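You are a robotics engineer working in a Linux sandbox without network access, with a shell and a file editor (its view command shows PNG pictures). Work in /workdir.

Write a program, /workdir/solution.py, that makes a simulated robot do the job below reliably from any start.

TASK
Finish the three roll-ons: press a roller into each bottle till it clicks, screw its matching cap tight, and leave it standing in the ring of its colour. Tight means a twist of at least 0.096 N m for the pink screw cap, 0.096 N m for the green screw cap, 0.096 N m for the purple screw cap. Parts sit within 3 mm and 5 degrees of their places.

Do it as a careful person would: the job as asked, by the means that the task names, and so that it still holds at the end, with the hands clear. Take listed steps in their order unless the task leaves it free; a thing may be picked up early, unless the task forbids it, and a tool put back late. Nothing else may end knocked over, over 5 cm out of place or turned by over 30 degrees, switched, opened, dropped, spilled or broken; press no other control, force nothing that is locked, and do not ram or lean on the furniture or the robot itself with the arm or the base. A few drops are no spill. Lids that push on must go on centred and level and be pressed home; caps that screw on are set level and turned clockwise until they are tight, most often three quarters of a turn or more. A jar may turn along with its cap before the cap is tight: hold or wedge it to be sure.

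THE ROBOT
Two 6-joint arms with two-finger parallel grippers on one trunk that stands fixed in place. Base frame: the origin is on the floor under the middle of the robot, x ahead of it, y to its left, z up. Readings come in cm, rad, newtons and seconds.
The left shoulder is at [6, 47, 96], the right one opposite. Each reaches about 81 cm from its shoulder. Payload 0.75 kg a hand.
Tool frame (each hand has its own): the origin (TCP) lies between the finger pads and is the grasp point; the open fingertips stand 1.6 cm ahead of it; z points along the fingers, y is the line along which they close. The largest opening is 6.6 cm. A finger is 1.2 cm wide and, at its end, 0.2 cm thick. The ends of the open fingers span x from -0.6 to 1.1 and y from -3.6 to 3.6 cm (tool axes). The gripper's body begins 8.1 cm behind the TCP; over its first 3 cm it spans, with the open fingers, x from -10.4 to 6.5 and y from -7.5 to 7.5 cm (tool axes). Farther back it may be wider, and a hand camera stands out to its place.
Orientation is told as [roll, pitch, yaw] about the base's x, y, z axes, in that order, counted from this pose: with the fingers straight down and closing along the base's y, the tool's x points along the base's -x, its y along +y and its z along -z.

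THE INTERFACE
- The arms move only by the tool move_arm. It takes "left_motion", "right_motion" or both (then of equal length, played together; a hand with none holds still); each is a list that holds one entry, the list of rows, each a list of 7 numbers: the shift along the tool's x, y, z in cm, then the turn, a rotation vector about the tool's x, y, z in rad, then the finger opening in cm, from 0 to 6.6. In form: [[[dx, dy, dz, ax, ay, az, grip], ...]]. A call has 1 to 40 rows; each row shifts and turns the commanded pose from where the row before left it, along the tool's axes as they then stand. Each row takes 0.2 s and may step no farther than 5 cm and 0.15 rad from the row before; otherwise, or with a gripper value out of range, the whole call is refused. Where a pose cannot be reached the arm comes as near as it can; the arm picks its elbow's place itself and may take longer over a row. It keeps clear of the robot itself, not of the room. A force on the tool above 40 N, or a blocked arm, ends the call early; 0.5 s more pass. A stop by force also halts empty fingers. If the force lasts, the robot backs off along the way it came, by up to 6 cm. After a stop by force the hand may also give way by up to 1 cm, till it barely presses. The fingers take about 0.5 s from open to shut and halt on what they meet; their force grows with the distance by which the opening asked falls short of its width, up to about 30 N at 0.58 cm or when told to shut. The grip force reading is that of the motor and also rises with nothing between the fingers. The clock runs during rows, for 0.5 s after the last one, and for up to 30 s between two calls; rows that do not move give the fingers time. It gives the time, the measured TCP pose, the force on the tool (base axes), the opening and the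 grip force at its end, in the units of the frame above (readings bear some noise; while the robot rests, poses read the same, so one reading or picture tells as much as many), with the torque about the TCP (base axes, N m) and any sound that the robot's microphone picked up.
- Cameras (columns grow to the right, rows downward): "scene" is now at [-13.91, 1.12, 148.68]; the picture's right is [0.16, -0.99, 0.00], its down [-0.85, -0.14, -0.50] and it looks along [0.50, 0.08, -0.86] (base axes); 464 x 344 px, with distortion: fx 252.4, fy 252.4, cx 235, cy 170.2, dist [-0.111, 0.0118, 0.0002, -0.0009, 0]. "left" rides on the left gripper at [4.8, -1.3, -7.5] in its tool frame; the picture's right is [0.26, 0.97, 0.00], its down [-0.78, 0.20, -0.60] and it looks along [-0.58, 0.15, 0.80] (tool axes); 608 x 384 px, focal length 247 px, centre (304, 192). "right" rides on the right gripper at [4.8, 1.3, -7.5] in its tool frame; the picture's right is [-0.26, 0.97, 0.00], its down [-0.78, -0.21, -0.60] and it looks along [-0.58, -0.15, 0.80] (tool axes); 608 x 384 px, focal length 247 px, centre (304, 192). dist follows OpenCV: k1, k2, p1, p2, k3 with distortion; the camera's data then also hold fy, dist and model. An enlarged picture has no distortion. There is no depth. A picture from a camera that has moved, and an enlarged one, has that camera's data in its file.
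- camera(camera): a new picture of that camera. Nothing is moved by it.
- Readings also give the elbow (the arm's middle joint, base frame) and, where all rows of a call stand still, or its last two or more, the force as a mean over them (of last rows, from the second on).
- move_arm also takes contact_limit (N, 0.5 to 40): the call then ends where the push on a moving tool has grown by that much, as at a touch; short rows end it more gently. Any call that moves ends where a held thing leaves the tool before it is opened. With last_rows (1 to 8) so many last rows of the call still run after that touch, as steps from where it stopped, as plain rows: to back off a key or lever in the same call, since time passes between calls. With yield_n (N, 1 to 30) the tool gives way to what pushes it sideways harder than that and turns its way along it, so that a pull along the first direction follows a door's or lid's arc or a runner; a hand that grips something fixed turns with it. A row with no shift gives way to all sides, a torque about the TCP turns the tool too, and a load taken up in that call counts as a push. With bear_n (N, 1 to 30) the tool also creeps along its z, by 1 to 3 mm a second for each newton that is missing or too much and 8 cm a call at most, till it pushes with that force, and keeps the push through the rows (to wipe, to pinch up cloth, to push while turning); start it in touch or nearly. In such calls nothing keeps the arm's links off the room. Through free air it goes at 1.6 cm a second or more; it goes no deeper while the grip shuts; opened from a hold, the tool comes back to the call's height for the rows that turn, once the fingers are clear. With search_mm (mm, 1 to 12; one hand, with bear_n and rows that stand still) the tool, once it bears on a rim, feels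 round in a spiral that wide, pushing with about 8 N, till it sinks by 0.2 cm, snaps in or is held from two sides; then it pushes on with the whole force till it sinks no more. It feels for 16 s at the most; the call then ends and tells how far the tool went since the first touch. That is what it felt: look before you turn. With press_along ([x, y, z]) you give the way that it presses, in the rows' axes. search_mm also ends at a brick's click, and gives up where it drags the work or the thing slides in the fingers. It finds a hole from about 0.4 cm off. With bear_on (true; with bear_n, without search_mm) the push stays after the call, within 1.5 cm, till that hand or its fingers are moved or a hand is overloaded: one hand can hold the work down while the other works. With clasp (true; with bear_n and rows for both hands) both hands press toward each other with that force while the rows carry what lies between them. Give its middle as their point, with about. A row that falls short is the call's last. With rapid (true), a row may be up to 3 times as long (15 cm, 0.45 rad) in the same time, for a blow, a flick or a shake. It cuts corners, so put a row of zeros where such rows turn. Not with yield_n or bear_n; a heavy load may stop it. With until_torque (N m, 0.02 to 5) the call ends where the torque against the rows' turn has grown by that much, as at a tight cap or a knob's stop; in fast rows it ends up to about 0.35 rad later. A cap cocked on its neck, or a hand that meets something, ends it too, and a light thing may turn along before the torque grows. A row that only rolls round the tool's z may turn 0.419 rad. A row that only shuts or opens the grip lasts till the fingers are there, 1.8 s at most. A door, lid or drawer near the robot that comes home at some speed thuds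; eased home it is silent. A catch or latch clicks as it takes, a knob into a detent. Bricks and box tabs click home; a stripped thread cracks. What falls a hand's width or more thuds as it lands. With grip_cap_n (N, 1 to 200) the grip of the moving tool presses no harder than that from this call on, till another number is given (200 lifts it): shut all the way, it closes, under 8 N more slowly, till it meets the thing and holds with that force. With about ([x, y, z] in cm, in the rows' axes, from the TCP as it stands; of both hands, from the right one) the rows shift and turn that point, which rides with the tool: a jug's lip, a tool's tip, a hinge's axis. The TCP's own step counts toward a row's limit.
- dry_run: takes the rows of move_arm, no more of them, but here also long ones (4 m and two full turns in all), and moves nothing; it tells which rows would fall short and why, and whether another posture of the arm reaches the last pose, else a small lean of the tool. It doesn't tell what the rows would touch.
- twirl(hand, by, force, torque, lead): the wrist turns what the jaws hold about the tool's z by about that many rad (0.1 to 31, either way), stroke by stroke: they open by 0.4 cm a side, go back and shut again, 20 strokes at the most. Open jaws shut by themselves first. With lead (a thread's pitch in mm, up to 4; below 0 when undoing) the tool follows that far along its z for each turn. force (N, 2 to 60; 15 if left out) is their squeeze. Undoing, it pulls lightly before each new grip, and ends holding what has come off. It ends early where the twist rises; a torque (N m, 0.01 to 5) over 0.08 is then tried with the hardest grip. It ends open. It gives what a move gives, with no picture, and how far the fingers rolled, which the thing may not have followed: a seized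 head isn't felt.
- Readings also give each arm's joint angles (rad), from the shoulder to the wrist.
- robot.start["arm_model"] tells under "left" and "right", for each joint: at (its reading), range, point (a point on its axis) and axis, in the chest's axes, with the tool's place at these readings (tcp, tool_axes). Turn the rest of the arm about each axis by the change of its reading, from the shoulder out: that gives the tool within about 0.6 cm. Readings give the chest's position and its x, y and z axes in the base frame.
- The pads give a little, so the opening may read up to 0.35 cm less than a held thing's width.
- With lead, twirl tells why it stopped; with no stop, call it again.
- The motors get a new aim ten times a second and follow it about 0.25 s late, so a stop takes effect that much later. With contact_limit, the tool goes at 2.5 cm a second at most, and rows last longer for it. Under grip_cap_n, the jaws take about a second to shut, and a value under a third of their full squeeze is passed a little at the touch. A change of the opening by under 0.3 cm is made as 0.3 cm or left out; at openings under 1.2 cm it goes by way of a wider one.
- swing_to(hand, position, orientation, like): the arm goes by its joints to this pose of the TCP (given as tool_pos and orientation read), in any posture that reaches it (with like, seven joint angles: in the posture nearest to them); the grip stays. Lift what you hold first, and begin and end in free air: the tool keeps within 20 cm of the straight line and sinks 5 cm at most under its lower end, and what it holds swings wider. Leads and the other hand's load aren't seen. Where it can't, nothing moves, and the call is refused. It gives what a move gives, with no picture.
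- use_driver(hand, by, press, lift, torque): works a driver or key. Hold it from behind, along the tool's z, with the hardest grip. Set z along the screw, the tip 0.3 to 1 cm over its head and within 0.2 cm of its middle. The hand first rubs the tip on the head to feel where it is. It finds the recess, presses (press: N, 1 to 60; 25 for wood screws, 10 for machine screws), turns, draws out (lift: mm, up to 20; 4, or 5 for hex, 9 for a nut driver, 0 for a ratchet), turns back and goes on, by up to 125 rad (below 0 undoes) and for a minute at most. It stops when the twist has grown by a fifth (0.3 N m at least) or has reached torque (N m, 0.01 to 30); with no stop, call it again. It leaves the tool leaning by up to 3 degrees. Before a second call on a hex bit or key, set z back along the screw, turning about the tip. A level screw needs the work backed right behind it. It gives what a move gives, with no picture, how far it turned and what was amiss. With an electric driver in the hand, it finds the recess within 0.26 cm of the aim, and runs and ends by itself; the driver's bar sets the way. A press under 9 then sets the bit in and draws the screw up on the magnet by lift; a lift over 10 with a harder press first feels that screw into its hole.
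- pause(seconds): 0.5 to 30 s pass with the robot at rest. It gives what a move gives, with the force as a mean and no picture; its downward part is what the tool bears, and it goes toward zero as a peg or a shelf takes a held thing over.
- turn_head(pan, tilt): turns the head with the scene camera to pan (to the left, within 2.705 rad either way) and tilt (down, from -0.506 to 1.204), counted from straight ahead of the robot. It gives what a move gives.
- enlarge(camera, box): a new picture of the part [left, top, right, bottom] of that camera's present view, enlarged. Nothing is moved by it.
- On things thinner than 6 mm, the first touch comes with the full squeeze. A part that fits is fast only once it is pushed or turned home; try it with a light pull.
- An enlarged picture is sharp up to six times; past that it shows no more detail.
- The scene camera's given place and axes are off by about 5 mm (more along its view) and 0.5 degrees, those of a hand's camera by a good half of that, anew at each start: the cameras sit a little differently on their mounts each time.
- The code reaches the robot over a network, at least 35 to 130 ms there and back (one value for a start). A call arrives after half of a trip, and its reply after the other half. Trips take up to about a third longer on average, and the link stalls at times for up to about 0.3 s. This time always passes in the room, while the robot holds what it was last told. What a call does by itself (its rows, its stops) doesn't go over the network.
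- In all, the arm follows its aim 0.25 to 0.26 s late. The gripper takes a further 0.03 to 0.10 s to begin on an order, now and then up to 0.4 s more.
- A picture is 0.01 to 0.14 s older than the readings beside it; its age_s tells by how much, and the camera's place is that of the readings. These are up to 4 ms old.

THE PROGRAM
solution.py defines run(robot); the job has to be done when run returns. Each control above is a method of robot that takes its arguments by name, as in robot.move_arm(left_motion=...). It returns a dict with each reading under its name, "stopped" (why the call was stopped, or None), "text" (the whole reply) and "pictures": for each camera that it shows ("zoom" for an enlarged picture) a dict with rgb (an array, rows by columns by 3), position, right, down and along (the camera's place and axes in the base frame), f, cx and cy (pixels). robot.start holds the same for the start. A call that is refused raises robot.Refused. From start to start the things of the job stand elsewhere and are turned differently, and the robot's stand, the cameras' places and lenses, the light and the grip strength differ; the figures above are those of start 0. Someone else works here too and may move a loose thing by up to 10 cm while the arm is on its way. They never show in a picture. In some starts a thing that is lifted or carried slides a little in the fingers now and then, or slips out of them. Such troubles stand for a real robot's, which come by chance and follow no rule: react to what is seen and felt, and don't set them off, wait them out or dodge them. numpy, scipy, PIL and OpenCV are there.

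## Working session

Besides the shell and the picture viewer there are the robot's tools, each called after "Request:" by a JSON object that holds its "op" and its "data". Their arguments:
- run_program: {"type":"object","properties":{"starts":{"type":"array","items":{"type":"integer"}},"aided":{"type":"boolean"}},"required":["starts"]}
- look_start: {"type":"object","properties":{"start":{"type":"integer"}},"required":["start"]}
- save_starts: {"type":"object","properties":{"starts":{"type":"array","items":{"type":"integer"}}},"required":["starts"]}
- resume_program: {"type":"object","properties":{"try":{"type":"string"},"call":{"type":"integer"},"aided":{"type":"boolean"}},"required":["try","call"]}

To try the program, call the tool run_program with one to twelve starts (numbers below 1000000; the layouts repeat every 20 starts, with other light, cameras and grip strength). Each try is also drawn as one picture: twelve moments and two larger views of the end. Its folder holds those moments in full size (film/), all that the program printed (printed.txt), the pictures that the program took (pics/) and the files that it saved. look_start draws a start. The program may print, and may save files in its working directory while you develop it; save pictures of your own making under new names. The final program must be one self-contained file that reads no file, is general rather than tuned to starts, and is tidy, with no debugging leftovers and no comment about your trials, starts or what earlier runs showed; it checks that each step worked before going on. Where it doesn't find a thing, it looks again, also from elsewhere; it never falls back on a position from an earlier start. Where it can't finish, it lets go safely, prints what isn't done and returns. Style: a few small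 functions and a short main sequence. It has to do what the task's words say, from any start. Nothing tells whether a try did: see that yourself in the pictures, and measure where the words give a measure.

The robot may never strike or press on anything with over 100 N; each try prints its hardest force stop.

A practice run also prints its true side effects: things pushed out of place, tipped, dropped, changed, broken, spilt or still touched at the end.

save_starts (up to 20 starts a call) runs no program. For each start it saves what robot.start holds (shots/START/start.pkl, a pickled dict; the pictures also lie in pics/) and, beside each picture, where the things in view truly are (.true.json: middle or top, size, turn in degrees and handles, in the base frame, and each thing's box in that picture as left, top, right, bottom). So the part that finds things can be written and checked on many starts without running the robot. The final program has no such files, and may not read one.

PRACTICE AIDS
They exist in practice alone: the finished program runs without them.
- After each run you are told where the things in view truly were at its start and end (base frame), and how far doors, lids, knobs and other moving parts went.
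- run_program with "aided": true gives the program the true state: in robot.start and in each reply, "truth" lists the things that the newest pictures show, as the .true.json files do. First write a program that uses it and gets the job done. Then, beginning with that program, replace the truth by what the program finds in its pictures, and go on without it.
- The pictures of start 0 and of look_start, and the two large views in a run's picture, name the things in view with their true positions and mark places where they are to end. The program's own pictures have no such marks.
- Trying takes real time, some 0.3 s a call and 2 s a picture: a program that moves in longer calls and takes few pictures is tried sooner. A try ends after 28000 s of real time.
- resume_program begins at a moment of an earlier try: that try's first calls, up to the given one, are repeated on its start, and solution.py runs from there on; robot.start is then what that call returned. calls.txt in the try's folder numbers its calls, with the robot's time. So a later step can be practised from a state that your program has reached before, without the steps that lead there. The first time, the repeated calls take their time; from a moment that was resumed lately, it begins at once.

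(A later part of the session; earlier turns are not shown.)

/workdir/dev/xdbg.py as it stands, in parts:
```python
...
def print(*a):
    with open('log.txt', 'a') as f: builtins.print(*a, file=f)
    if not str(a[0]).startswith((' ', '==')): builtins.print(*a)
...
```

Request:
{"op": "run_program", "data": {"starts": [2001,2002,2003,2004,2005,2006,2007,2008,2009,2010,2011,2012], "aided": false}}

```text
start 2001: the program ran to its end; ended at 1297 s after 869 calls; force stops 0; side effects: none; picture: runs/065_start2001/film.png
truly, at the start (base frame, cm): counter stand middle [56.5, -5.1, 76.2], turned -45.0 degrees; rose bottle middle [39.4, 15.4, 78.7], turned -45.0 degrees; mint bottle middle [47.6, 7.3, 78.7], turned -45.0 degrees; lavender bottle middle [38.9, 6.7, 78.7], turned -45.0 degrees; roller middle [29.6, 3.3, 76.4], turned -45.0 degrees; pink screw cap middle [65.1, -28.4, 76.6], turned -45.0 degrees; roller middle [33.5, -0.6, 76.4], turned -45.0 degrees; green screw cap middle [74.2, -22.7, 76.6], turned -45.0 degrees; roller middle [37.4, -4.4, 76.4], turned -45.0 degrees; purple screw cap middle [64.7, -19.5, 76.6], turned -45.0 degrees; roll-on leaflet middle [64.7, 22.4, 87.3], turned -45.0 degrees; roll-on kit board middle [54.0, -7.5, 74.9], turned -45.0 degrees
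truly, at the end (base frame, cm): counter stand middle [56.9, -4.5, 76.2], turned -44.0 degrees; rose bottle middle [52.9, -0.8, 79.7], turned -86.0 degrees; mint bottle middle [56.9, -4.5, 79.7], turned -78.0 degrees; lavender bottle middle [60.8, -8.2, 79.7], turned -90.0 degrees; pink screw cap middle [52.9, -0.8, 84.1], turned 152.0 degrees; roller middle [52.9, -0.8, 84.2], turned -67.0 degrees; green screw cap middle [56.9, -4.5, 84.1], turned 154.0 degrees; roller middle [60.8, -8.2, 84.2], turned -81.0 degrees; purple screw cap middle [60.8, -8.2, 84.1], turned 130.0 degrees

start 2002: the program ran to its end; ended at 1343 s after 906 calls; force stops 0; side effects: none; picture: runs/065_start2002/film.png
truly, at the start (base frame, cm): counter stand middle [56.0, -5.2, 76.2], turned -48.0 degrees; rose bottle middle [40.0, 16.1, 78.7], turned -48.0 degrees; mint bottle middle [47.8, 7.6, 78.7], turned -48.0 degrees; lavender bottle middle [39.1, 7.5, 78.7], turned -48.0 degrees; roller middle [29.6, 4.5, 76.4], turned -48.0 degrees; pink screw cap middle [63.4, -28.9, 76.6], turned -48.0 degrees; roller middle [33.3, 0.5, 76.4], turned -48.0 degrees; green screw cap middle [72.8, -23.7, 76.6], turned -48.0 degrees; roller middle [37.0, -3.6, 76.4], turned -48.0 degrees; purple screw cap middle [63.4, -20.1, 76.6], turned -48.0 degrees; roll-on kit board middle [53.4, -7.6, 74.9], turned -48.0 degrees
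truly, at the end (base frame, cm): counter stand middle [56.6, -4.9, 76.2], turned -48.0 degrees; rose bottle middle [53.0, -0.9, 79.7], turned -77.0 degrees; mint bottle middle [56.7, -4.8, 79.7], turned -88.0 degrees; lavender bottle middle [60.3, -8.8, 79.7], turned -84.0 degrees; pink screw cap middle [53.0, -0.9, 84.1], turned 149.0 degrees; roller middle [53.0, -0.9, 84.2], turned -61.0 degrees; green screw cap middle [56.7, -4.8, 84.1], turned 143.0 degrees; roller middle [60.3, -8.8, 84.2], turned -75.0 degrees; purple screw cap middle [60.3, -8.8, 84.1], turned 144.0 degrees
Trouble: the purple bottle has slipped

start 2003: the program ran to its end; ended at 1302 s after 860 calls; force stops 0; side effects: none; picture: runs/065_start2003/film.png
truly, at the start (base frame, cm): counter stand middle [57.3, -4.5, 76.2], turned -48.0 degrees; rose bottle middle [41.5, 17.0, 78.7], turned -48.0 degrees; mint bottle middle [49.1, 8.4, 78.7], turned -48.0 degrees; lavender bottle middle [40.4, 8.4, 78.7], turned -48.0 degrees; roller middle [30.9, 5.5, 76.4], turned -48.0 degrees; pink screw cap middle [64.4, -28.2, 76.6], turned -48.0 degrees; roller middle [34.6, 1.4, 76.4], turned -48.0 degrees; green screw cap middle [73.9, -23.1, 76.6], turned -48.0 degrees; roller middle [38.2, -2.7, 76.4], turned -48.0 degrees; purple screw cap middle [64.6, -19.4, 76.6], turned -48.0 degrees
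truly, at the end (base frame, cm): counter stand middle [57.9, -4.0, 76.2], turned -47.0 degrees; rose bottle middle [54.2, -0.1, 79.7], turned -85.0 degrees; mint bottle middle [57.9, -3.9, 79.7], turned -77.0 degrees; lavender bottle middle [61.6, -7.9, 79.7], turned -87.0 degrees; pink screw cap middle [54.2, -0.1, 84.1], turned 149.0 degrees; roller middle [54.2, -0.1, 84.2], turned -68.0 degrees; green screw cap middle [57.9, -3.9, 84.1], turned 148.0 degrees; roller middle [61.6, -7.9, 84.2], turned -78.0 degrees; purple screw cap middle [61.6, -7.9, 84.1], turned 130.0 degrees

start 2004: the program ran to its end; ended at 1270 s after 901 calls; force stops 0; side effects: none; picture: runs/065_start2004/film.png
truly, at the start (base frame, cm): counter stand middle [55.3, -5.0, 76.2], turned -46.0 degrees; rose bottle middle [38.9, 15.9, 78.7], turned -46.0 degrees; mint bottle middle [46.8, 7.6, 78.7], turned -46.0 degrees; lavender bottle middle [38.1, 7.3, 78.7], turned -46.0 degrees; roller middle [28.7, 4.2, 76.4], turned -46.0 degrees; pink screw cap middle [63.2, -28.5, 76.6], turned -46.0 degrees; roller middle [32.4, 0.2, 76.4], turned -46.0 degrees; green screw cap middle [72.5, -23.1, 76.6], turned -46.0 degrees; roller middle [36.2, -3.8, 76.4], turned -46.0 degrees; purple screw cap middle [63.1, -19.7, 76.6], turned -46.0 degrees; roll-on kit board middle [52.8, -7.4, 74.9], turned -46.0 degrees
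truly, at the end (base frame, cm): counter stand middle [55.6, -4.5, 76.2], turned -47.0 degrees; rose bottle middle [51.9, -0.5, 79.7], turned -73.0 degrees; mint bottle middle [55.6, -4.5, 79.7], turned -102.0 degrees; lavender bottle middle [59.3, -8.4, 79.7], turned -94.0 degrees; pink screw cap middle [51.9, -0.5, 84.1], turned 166.0 degrees; green screw cap middle [55.6, -4.5, 84.1], turned 124.0 degrees; roller middle [59.3, -8.4, 84.2], turned -88.0 degrees; purple screw cap middle [59.3, -8.4, 84.1], turned 124.0 degrees

start 2005: the program ran to its end; ended at 1268 s after 874 calls; force stops 0; side effects: none; picture: runs/065_start2005/film.png
truly, at the start (base frame, cm): counter stand middle [57.0, -5.1, 76.2], turned -46.0 degrees; rose bottle middle [40.5, 15.7, 78.7], turned -46.0 degrees; mint bottle middle [48.4, 7.4, 78.7], turned -46.0 degrees; lavender bottle middle [39.7, 7.1, 78.7], turned -46.0 degrees; roller middle [30.3, 3.9, 76.4], turned -46.0 degrees; pink screw cap middle [65.0, -28.7, 76.6], turned -46.0 degrees; roller middle [34.1, 0.0, 76.4], turned -46.0 degrees; green screw cap middle [74.3, -23.2, 76.6], turned -46.0 degrees; roller middle [37.9, -4.0, 76.4], turned -46.0 degrees; purple screw cap middle [64.8, -19.8, 76.6], turned -46.0 degrees; roll-on kit board middle [54.5, -7.6, 74.9], turned -46.0 degrees; roll-on leaflet middle [71.5, 20.6, 87.3], turned -49.0 degrees
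truly, at the end (base frame, cm): counter stand middle [57.5, -4.5, 76.2], turned -47.0 degrees; rose bottle middle [53.8, -0.6, 79.7], turned -79.0 degrees; mint bottle middle [57.5, -4.4, 79.7], turned -81.0 degrees; lavender bottle middle [61.2, -8.5, 79.7], turned -88.0 degrees; pink screw cap middle [53.8, -0.6, 84.1], turned 168.0 degrees; roller middle [57.5, -4.4, 84.2], turned -64.0 degrees; green screw cap middle [57.5, -4.4, 84.1], turned 148.0 degrees; roller middle [61.2, -8.5, 84.2], turned -78.0 degrees; purple screw cap middle [61.2, -8.5, 84.1], turned 129.0 degrees
Trouble: the pink cap is not seen where it was

start 2006: the program ran to its end; ended at 1141 s after 811 calls; force stops 0; side effects: none; picture: runs/065_start2006/film.png
truly, at the start (base frame, cm): counter stand middle [56.9, -4.8, 76.2], turned -46.0 degrees; rose bottle middle [40.3, 16.0, 78.7], turned -46.0 degrees; mint bottle middle [48.2, 7.8, 78.7], turned -46.0 degrees; lavender bottle middle [39.5, 7.4, 78.7], turned -46.0 degrees; roller middle [30.1, 4.2, 76.4], turned -46.0 degrees; pink screw cap middle [64.9, -28.2, 76.6], turned -46.0 degrees; roller middle [34.0, 0.2, 76.4], turned -46.0 degrees; green screw cap middle [74.2, -22.7, 76.6], turned -46.0 degrees; roller middle [37.8, -3.7, 76.4], turned -46.0 degrees; purple screw cap middle [64.7, -19.4, 76.6], turned -46.0 degrees
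truly, at the end (base frame, cm): counter stand middle [57.2, -4.4, 76.2], turned -46.0 degrees; rose bottle middle [53.5, -0.5, 79.7], turned -77.0 degrees; mint bottle middle [57.2, -4.3, 79.7], turned -74.0 degrees; lavender bottle middle [60.9, -8.3, 79.7], turned -83.0 degrees; pink screw cap middle [53.5, -0.5, 84.1], turned 157.0 degrees; roller middle [53.5, -0.5, 84.2], turned -61.0 degrees; green screw cap middle [57.2, -4.3, 84.1], turned 151.0 degrees; roller middle [60.9, -8.3, 84.2], turned -76.0 degrees; purple screw cap middle [60.9, -8.3, 84.1], turned 135.0 degrees

start 2007: the program ran to its end; ended at 1337 s after 865 calls; force stops 0; side effects: none; picture: runs/065_start2007/film.png
truly, at the start (base frame, cm): counter stand middle [56.8, -3.6, 76.2], turned -47.0 degrees; rose bottle middle [40.5, 17.4, 78.7], turned -47.0 degrees; mint bottle middle [48.3, 9.1, 78.7], turned -47.0 degrees; lavender bottle middle [39.6, 8.8, 78.7], turned -47.0 degrees; roller middle [30.2, 5.7, 76.4], turned -47.0 degrees; pink screw cap middle [64.5, -27.2, 76.6], turned -47.0 degrees; roller middle [34.0, 1.7, 76.4], turned -47.0 degrees; green screw cap middle [73.9, -21.8, 76.6], turned -47.0 degrees; roller middle [37.7, -2.3, 76.4], turned -47.0 degrees; purple screw cap middle [64.4, -18.3, 76.6], turned -47.0 degrees; roll-on kit board middle [54.2, -6.0, 74.9], turned -47.0 degrees
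truly, at the end (base frame, cm): counter stand middle [57.5, -3.1, 76.2], turned -47.0 degrees; rose bottle middle [53.8, 0.9, 79.7], turned -92.0 degrees; mint bottle middle [57.5, -3.0, 79.7], turned 146.0 degrees; lavender bottle middle [61.1, -7.0, 79.7], turned -83.0 degrees; pink screw cap middle [53.8, 0.9, 84.1], turned 138.0 degrees; green screw cap middle [57.5, -3.0, 84.1], turned 19.0 degrees; roller middle [61.1, -7.0, 84.2], turned -74.0 degrees; purple screw cap middle [61.1, -7.0, 84.1], turned 130.0 degrees
Trouble: the purple cap is not seen where it was
Trouble: stopped in row 8 (left hand): the held thing left the tool; the commanded pose is now the measured one

start 2008: the program ran to its end; ended at 1362 s after 950 calls; force stops 0; side effects: none; picture: runs/065_start2008/film.png
truly, at the start (base frame, cm): counter stand middle [56.9, -3.9, 76.2], turned -47.0 degrees; rose bottle middle [40.8, 17.3, 78.7], turned -47.0 degrees; mint bottle middle [48.5, 8.9, 78.7], turned -47.0 degrees; lavender bottle middle [39.8, 8.7, 78.7], turned -47.0 degrees; roller middle [30.4, 5.7, 76.4], turned -47.0 degrees; pink screw cap middle [64.4, -27.5, 76.6], turned -47.0 degrees; roller middle [34.1, 1.7, 76.4], turned -47.0 degrees; green screw cap middle [73.8, -22.2, 76.6], turned -47.0 degrees; roller middle [37.8, -2.4, 76.4], turned -47.0 degrees; purple screw cap middle [64.4, -18.7, 76.6], turned -47.0 degrees
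truly, at the end (base frame, cm): counter stand middle [57.5, -3.2, 76.2], turned -47.0 degrees; rose bottle middle [53.8, 0.8, 79.7], turned -87.0 degrees; mint bottle middle [57.5, -3.2, 79.7], turned -141.0 degrees; lavender bottle middle [61.2, -7.1, 79.7], turned -78.0 degrees; pink screw cap middle [53.8, 0.8, 84.1], turned 143.0 degrees; roller middle [53.8, 0.8, 84.2], turned -69.0 degrees; green screw cap middle [57.5, -3.2, 84.1], turned 87.0 degrees; roller middle [61.2, -7.1, 84.2], turned -70.0 degrees; purple screw cap middle [61.2, -7.1, 84.1], turned 141.0 degrees
Trouble: stopped in row 6 (right hand): the held thing left the tool; the commanded pose is now the measured one

start 2009: the program ran to its end; ended at 1460 s after 973 calls; force stops 0; side effects: none; picture: runs/065_start2009/film.png
truly, at the start (base frame, cm): counter stand middle [55.8, -5.1, 76.2], turned -46.0 degrees; rose bottle middle [39.2, 15.7, 78.7], turned -46.0 degrees; mint bottle middle [47.2, 7.4, 78.7], turned -46.0 degrees; lavender bottle middle [38.5, 7.1, 78.7], turned -46.0 degrees; roller middle [29.1, 3.8, 76.4], turned -46.0 degrees; pink screw cap middle [64.0, -28.5, 76.6], turned -46.0 degrees; roller middle [32.9, -0.1, 76.4], turned -46.0 degrees; green screw cap middle [73.3, -23.0, 76.6], turned -46.0 degrees; roller middle [36.8, -4.1, 76.4], turned -46.0 degrees; purple screw cap middle [63.8, -19.7, 76.6], turned -46.0 degrees; roll-on kit board middle [53.3, -7.5, 74.9], turned -46.0 degrees
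truly, at the end (base frame, cm): counter stand middle [56.5, -4.7, 76.2], turned -46.0 degrees; rose bottle middle [52.8, -0.8, 79.7], turned 162.0 degrees; mint bottle middle [56.5, -4.7, 79.7], turned -80.0 degrees; lavender bottle middle [60.3, -8.6, 79.7], turned -87.0 degrees; pink screw cap middle [52.8, -0.8, 84.1], turned 25.0 degrees; roller middle [52.8, -0.8, 84.2], turned 179.0 degrees; green screw cap middle [56.5, -4.7, 84.1], turned 152.0 degrees; roller middle [60.3, -8.6, 84.2], turned -78.0 degrees; purple screw cap middle [60.3, -8.6, 84.1], turned 130.0 degrees
Trouble: stopped in row 5 (left hand): the held thing left the tool; the commanded pose is now the measured one
Trouble: the pink bottle has slipped
Trouble: stopped in row 1 (right hand): the held thing left the tool; the commanded pose is now the measured one

start 2010: the program ran to its end; ended at 1311 s after 892 calls; force stops 0; side effects: none; picture: runs/065_start2010/film.png
truly, at the start (base frame, cm): counter stand middle [57.0, -5.1, 76.2], turned -46.0 degrees; rose bottle middle [40.3, 15.7, 78.7], turned -46.0 degrees; mint bottle middle [48.3, 7.4, 78.7], turned -46.0 degrees; lavender bottle middle [39.6, 7.0, 78.7], turned -46.0 degrees; roller middle [30.2, 3.8, 76.4], turned -46.0 degrees; pink screw cap middle [65.2, -28.5, 76.6], turned -46.0 degrees; roller middle [34.0, -0.2, 76.4], turned -46.0 degrees; green screw cap middle [74.4, -23.0, 76.6], turned -46.0 degrees; roller middle [37.9, -4.1, 76.4], turned -46.0 degrees; purple screw cap middle [64.9, -19.7, 76.6], turned -46.0 degrees; roll-on kit board middle [54.5, -7.5, 74.9], turned -46.0 degrees; roll-on leaflet middle [76.7, 16.6, 87.3], turned -38.0 degrees
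truly, at the end (base frame, cm): counter stand middle [57.6, -4.7, 76.2], turned -45.0 degrees; rose bottle middle [53.8, -0.9, 79.7], turned -77.0 degrees; mint bottle middle [57.6, -4.8, 79.7], turned -81.0 degrees; lavender bottle middle [61.5, -8.5, 79.7], turned -74.0 degrees; pink screw cap middle [53.8, -0.9, 84.1], turned 153.0 degrees; roller middle [53.8, -0.9, 84.2], turned -61.0 degrees; green screw cap middle [57.6, -4.8, 84.1], turned 147.0 degrees; roller middle [61.5, -8.5, 84.2], turned -69.0 degrees; purple screw cap middle [61.5, -8.5, 84.1], turned 146.0 degrees

start 2011: the program ran to its end; ended at 1169 s after 829 calls; force stops 0; side effects: none; picture: runs/065_start2011/film.png
truly, at the start (base frame, cm): counter stand middle [56.6, -3.8, 76.2], turned -48.0 degrees; rose bottle middle [40.8, 17.7, 78.7], turned -48.0 degrees; mint bottle middle [48.5, 9.1, 78.7], turned -48.0 degrees; lavender bottle middle [39.8, 9.1, 78.7], turned -48.0 degrees; roller middle [30.2, 6.3, 76.4], turned -48.0 degrees; pink screw cap middle [63.6, -27.6, 76.6], turned -48.0 degrees; roller middle [33.9, 2.2, 76.4], turned -48.0 degrees; green screw cap middle [73.1, -22.5, 76.6], turned -48.0 degrees; roller middle [37.5, -1.9, 76.4], turned -48.0 degrees; purple screw cap middle [63.8, -18.7, 76.6], turned -48.0 degrees; roll-on kit board middle [53.9, -6.1, 74.9], turned -48.0 degrees
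truly, at the end (base frame, cm): counter stand middle [57.2, -3.0, 76.2], turned -50.0 degrees; rose bottle middle [53.8, 1.1, 79.7], turned -82.0 degrees; mint bottle middle [57.3, -3.0, 79.7], turned -93.0 degrees; lavender bottle middle [60.8, -7.1, 79.7], turned -85.0 degrees; pink screw cap middle [53.8, 1.1, 84.1], turned 159.0 degrees; roller middle [53.8, 1.1, 84.2], turned -62.0 degrees; green screw cap middle [57.3, -3.0, 84.1], turned 137.0 degrees; roller middle [60.8, -7.1, 84.2], turned -76.0 degrees; purple screw cap middle [60.8, -7.1, 84.1], turned 132.0 degrees

start 2012: the program ran to its end; ended at 1303 s after 922 calls; force stops 0; side effects: none; picture: runs/065_start2012/film.png
truly, at the start (base frame, cm): counter stand middle [56.0, -3.4, 76.2], turned -45.0 degrees; rose bottle middle [39.0, 17.1, 78.7], turned -45.0 degrees; mint bottle middle [47.2, 9.0, 78.7], turned -45.0 degrees; lavender bottle middle [38.5, 8.5, 78.7], turned -45.0 degrees; roller middle [29.1, 5.1, 76.4], turned -45.0 degrees; pink screw cap middle [64.5, -26.7, 76.6], turned -45.0 degrees; roller middle [33.0, 1.2, 76.4], turned -45.0 degrees; green screw cap middle [73.7, -21.1, 76.6], turned -45.0 degrees; roller middle [36.9, -2.7, 76.4], turned -45.0 degrees; purple screw cap middle [64.1, -17.9, 76.6], turned -45.0 degrees; roll-on kit board middle [53.5, -5.9, 74.9], turned -45.0 degrees; roll-on leaflet middle [71.2, 23.5, 87.3], turned -40.0 degrees
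truly, at the end (base frame, cm): counter stand middle [56.6, -2.7, 76.2], turned -45.0 degrees; rose bottle middle [52.8, 1.0, 79.7], turned -88.0 degrees; mint bottle middle [56.7, -2.7, 79.7], turned -88.0 degrees; lavender bottle middle [60.5, -6.6, 79.7], turned -81.0 degrees; pink screw cap middle [52.8, 1.0, 84.1], turned 146.0 degrees; green screw cap middle [56.7, -2.7, 84.1], turned 143.0 degrees; roller middle [60.5, -6.6, 84.2], turned -74.0 degrees; purple screw cap middle [60.5, -6.6, 84.1], turned 136.0 degrees
```

```bash
cd /workdir && cmp solution.py old/ctx7/solution_tidy1.py && echo "same file as tested"; ls runs/065_start2009; for d in runs/064_start2000 runs/065_start20*; do echo "$d: $(tr '\n' ';' < $d/printed.txt | cut -c1-330)"; done; grep -n "print(\|open(\|pickle\|truth\|DBG" solution.py; tail -14 solution.py
```

```text
same file as tested
calls.txt
film
film.png
pics
printed.txt
solution.py
runs/064_start2000: Trouble: the purple cap is not seen where it was;
runs/065_start2001: 
runs/065_start2002: Trouble: the purple bottle has slipped;
runs/065_start2003: 
runs/065_start2004: 
runs/065_start2005: Trouble: the pink cap is not seen where it was;
runs/065_start2006: 
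runs/065_start2007: Trouble: the purple cap is not seen where it was;Trouble: stopped in row 8 (left hand): the held thing left the tool; the commanded pose is now the measured one;
runs/065_start2008: Trouble: stopped in row 6 (right hand): the held thing left the tool; the commanded pose is now the measured one;
runs/065_start2009: Trouble: stopped in row 5 (left hand): the held thing left the tool; the commanded pose is now the measured one;Trouble: the pink bottle has slipped;Trouble: stopped in row 1 (right hand): the held thing left the tool; the commanded pose is now the measured one;
runs/065_start2010: 
runs/065_start2011: 
runs/065_start2012: 
1048:        print("Trouble:", trouble)
1080:            print(f"Not done: the {colour} roll-on")
            break


def run(robot):
    hands = left, right = Hand(robot, "left"), Hand(robot, "right")
    left.mate, right.mate = right, left
    bench = Bench()
    if any(attempt(survey, robot, hands, bench, glance) for glance in range(len(GLANCES))):
        for colour in bench.nearest_first(right.pivots[0]):
            finish(robot, hands, bench, colour)
    make_safe(hands, bench)
    for colour, state in bench.states.items():
        if state:
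            print(f"Not done: the {colour} roll-on")
```

View /workdir/runs/065_start2009/film.png

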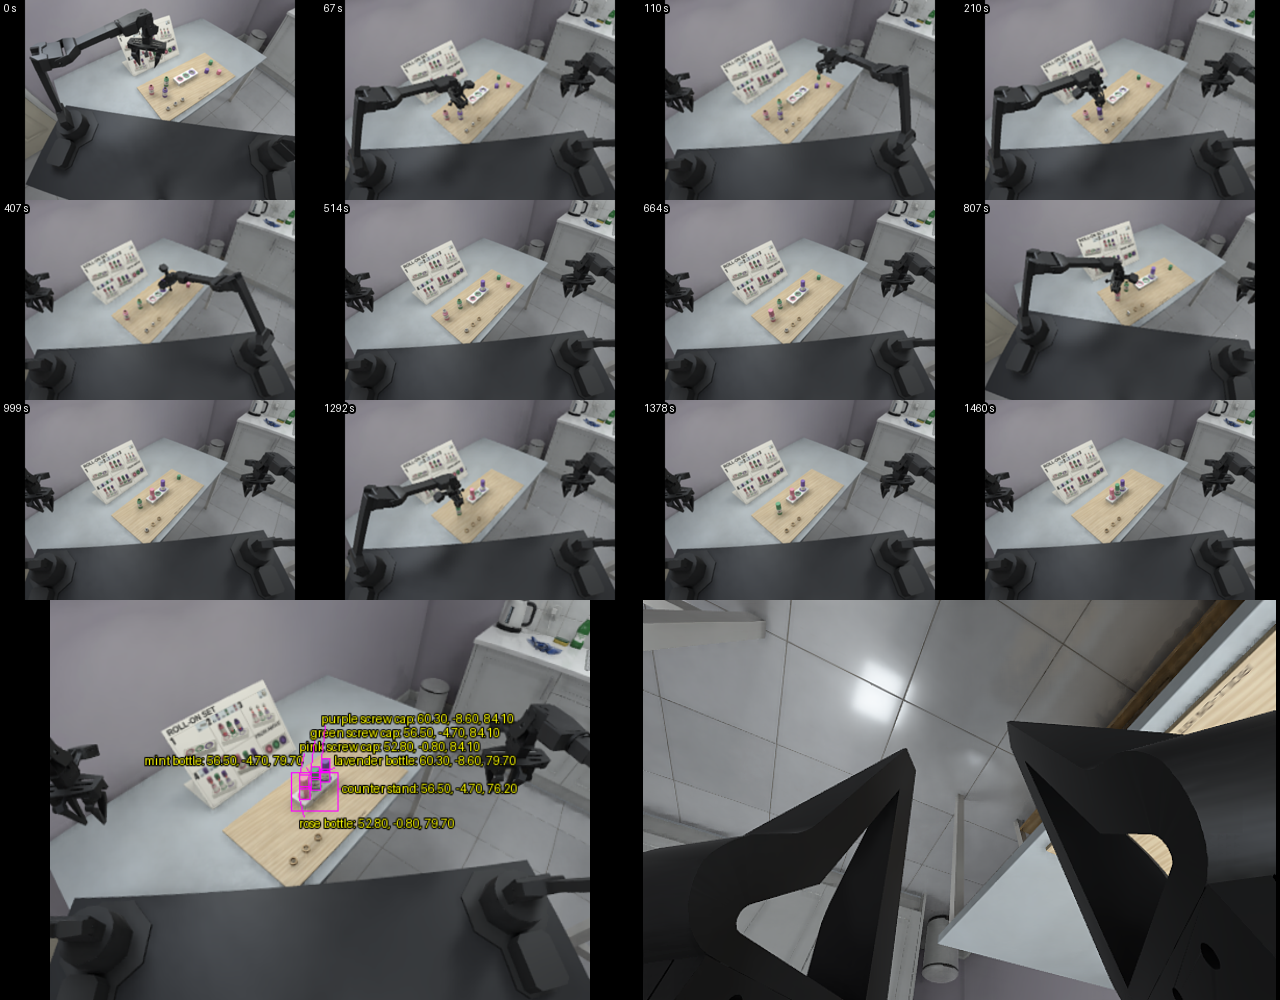

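```bash
cd /workdir && cat > tmp/final_check.py <<'EOF'
import numpy as np
# start: stand at start, stand at end (x, y, yaw), then pink, green, purple (x, y, bottle yaw, cap yaw)
D={2000:((56.5,-4.4),(57.0,-4.1,-48),(53.4,0.0,-76,165),(57.1,-4.1,-75,156),(60.7,-8.0,-79,143)),
2001:((56.5,-5.1),(56.9,-4.5,-44),(52.9,-0.8,-86,152),(56.9,-4.5,-78,154),(60.8,-8.2,-90,130)),
2002:((56.0,-5.2),(56.6,-4.9,-48),(53.0,-0.9,-77,149),(56.7,-4.8,-88,143),(60.3,-8.8,-84,144)),
2003:((57.3,-4.5),(57.9,-4.0,-47),(54.2,-0.1,-85,149),(57.9,-3.9,-77,148),(61.6,-7.9,-87,130)),
2004:((55.3,-5.0),(55.6,-4.5,-47),(51.9,-0.5,-73,166),(55.6,-4.5,-102,124),(59.3,-8.4,-94,124)),
2005:((57.0,-5.1),(57.5,-4.5,-47),(53.8,-0.6,-79,168),(57.5,-4.4,-81,148),(61.2,-8.5,-88,129)),
2006:((56.9,-4.8),(57.2,-4.4,-46),(53.5,-0.5,-77,157),(57.2,-4.3,-74,151),(60.9,-8.3,-83,135)),
2007:((56.8,-3.6),(57.5,-3.1,-47),(53.8,0.9,-92,138),(57.5,-3.0,146,19),(61.1,-7.0,-83,130)),
2008:((56.9,-3.9),(57.5,-3.2,-47),(53.8,0.8,-87,143),(57.5,-3.2,-141,87),(61.2,-7.1,-78,141)),
2009:((55.8,-5.1),(56.5,-4.7,-46),(52.8,-0.8,162,25),(56.5,-4.7,-80,152),(60.3,-8.6,-87,130)),
2010:((57.0,-5.1),(57.6,-4.7,-45),(53.8,-0.9,-77,153),(57.6,-4.8,-81,147),(61.5,-8.5,-74,146)),
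2011:((56.6,-3.8),(57.2,-3.0,-50),(53.8,1.1,-82,159),(57.3,-3.0,-93,137),(60.8,-7.1,-85,132)),
2012:((56.0,-3.4),(56.6,-2.7,-45),(52.8,1.0,-88,146),(56.7,-2.7,-88,143),(60.5,-6.6,-81,136))}
for s,(s0,(x,y,a),*B) in D.items():
    u=np.array([np.cos(np.radians(a)),np.sin(np.radians(a))])
    print(s,'stand moved %.1f cm'%np.hypot(x-s0[0],y-s0[1]),'off ring mm',[round(10*float(np.linalg.norm(np.array(b[:2])-[x,y]-k*5.4*u)),1) for k,b in zip((-1,0,1),B)],'cap-bottle deg',[(b[3]-b[2])%360 for b in B])
EOF
python tmp/final_check.py; cmp solution.py runs/065_start2009/solution.py && echo "solution.py is the tested file"
```

```text
2000 stand moved 0.6 cm off ring mm [0.9, 1.0, 1.4] cap-bottle deg [241, 231, 222]
2001 stand moved 0.7 cm off ring mm [1.3, 0.0, 0.5] cap-bottle deg [238, 232, 220]
2002 stand moved 0.7 cm off ring mm [0.2, 1.4, 1.4] cap-bottle deg [226, 231, 228]
2003 stand moved 0.8 cm off ring mm [0.5, 1.0, 0.5] cap-bottle deg [234, 225, 217]
2004 stand moved 0.6 cm off ring mm [0.5, 0.0, 0.5] cap-bottle deg [239, 226, 218]
2005 stand moved 0.8 cm off ring mm [0.5, 1.0, 0.5] cap-bottle deg [247, 229, 217]
2006 stand moved 0.5 cm off ring mm [0.5, 1.0, 0.5] cap-bottle deg [234, 225, 218]
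2007 stand moved 0.9 cm off ring mm [0.5, 1.0, 1.0] cap-bottle deg [230, 233, 213]
2008 stand moved 0.9 cm off ring mm [0.5, 0.0, 0.5] cap-bottle deg [230, 228, 219]
2009 stand moved 0.8 cm off ring mm [0.5, 0.0, 0.5] cap-bottle deg [223, 232, 217]
2010 stand moved 0.7 cm off ring mm [0.3, 1.0, 0.8] cap-bottle deg [230, 228, 220]
2011 stand moved 1.0 cm off ring mm [0.8, 1.0, 1.3] cap-bottle deg [241, 230, 217]
2012 stand moved 0.9 cm off ring mm [1.2, 1.0, 1.2] cap-bottle deg [234, 231, 217]
solution.py is the tested file
```

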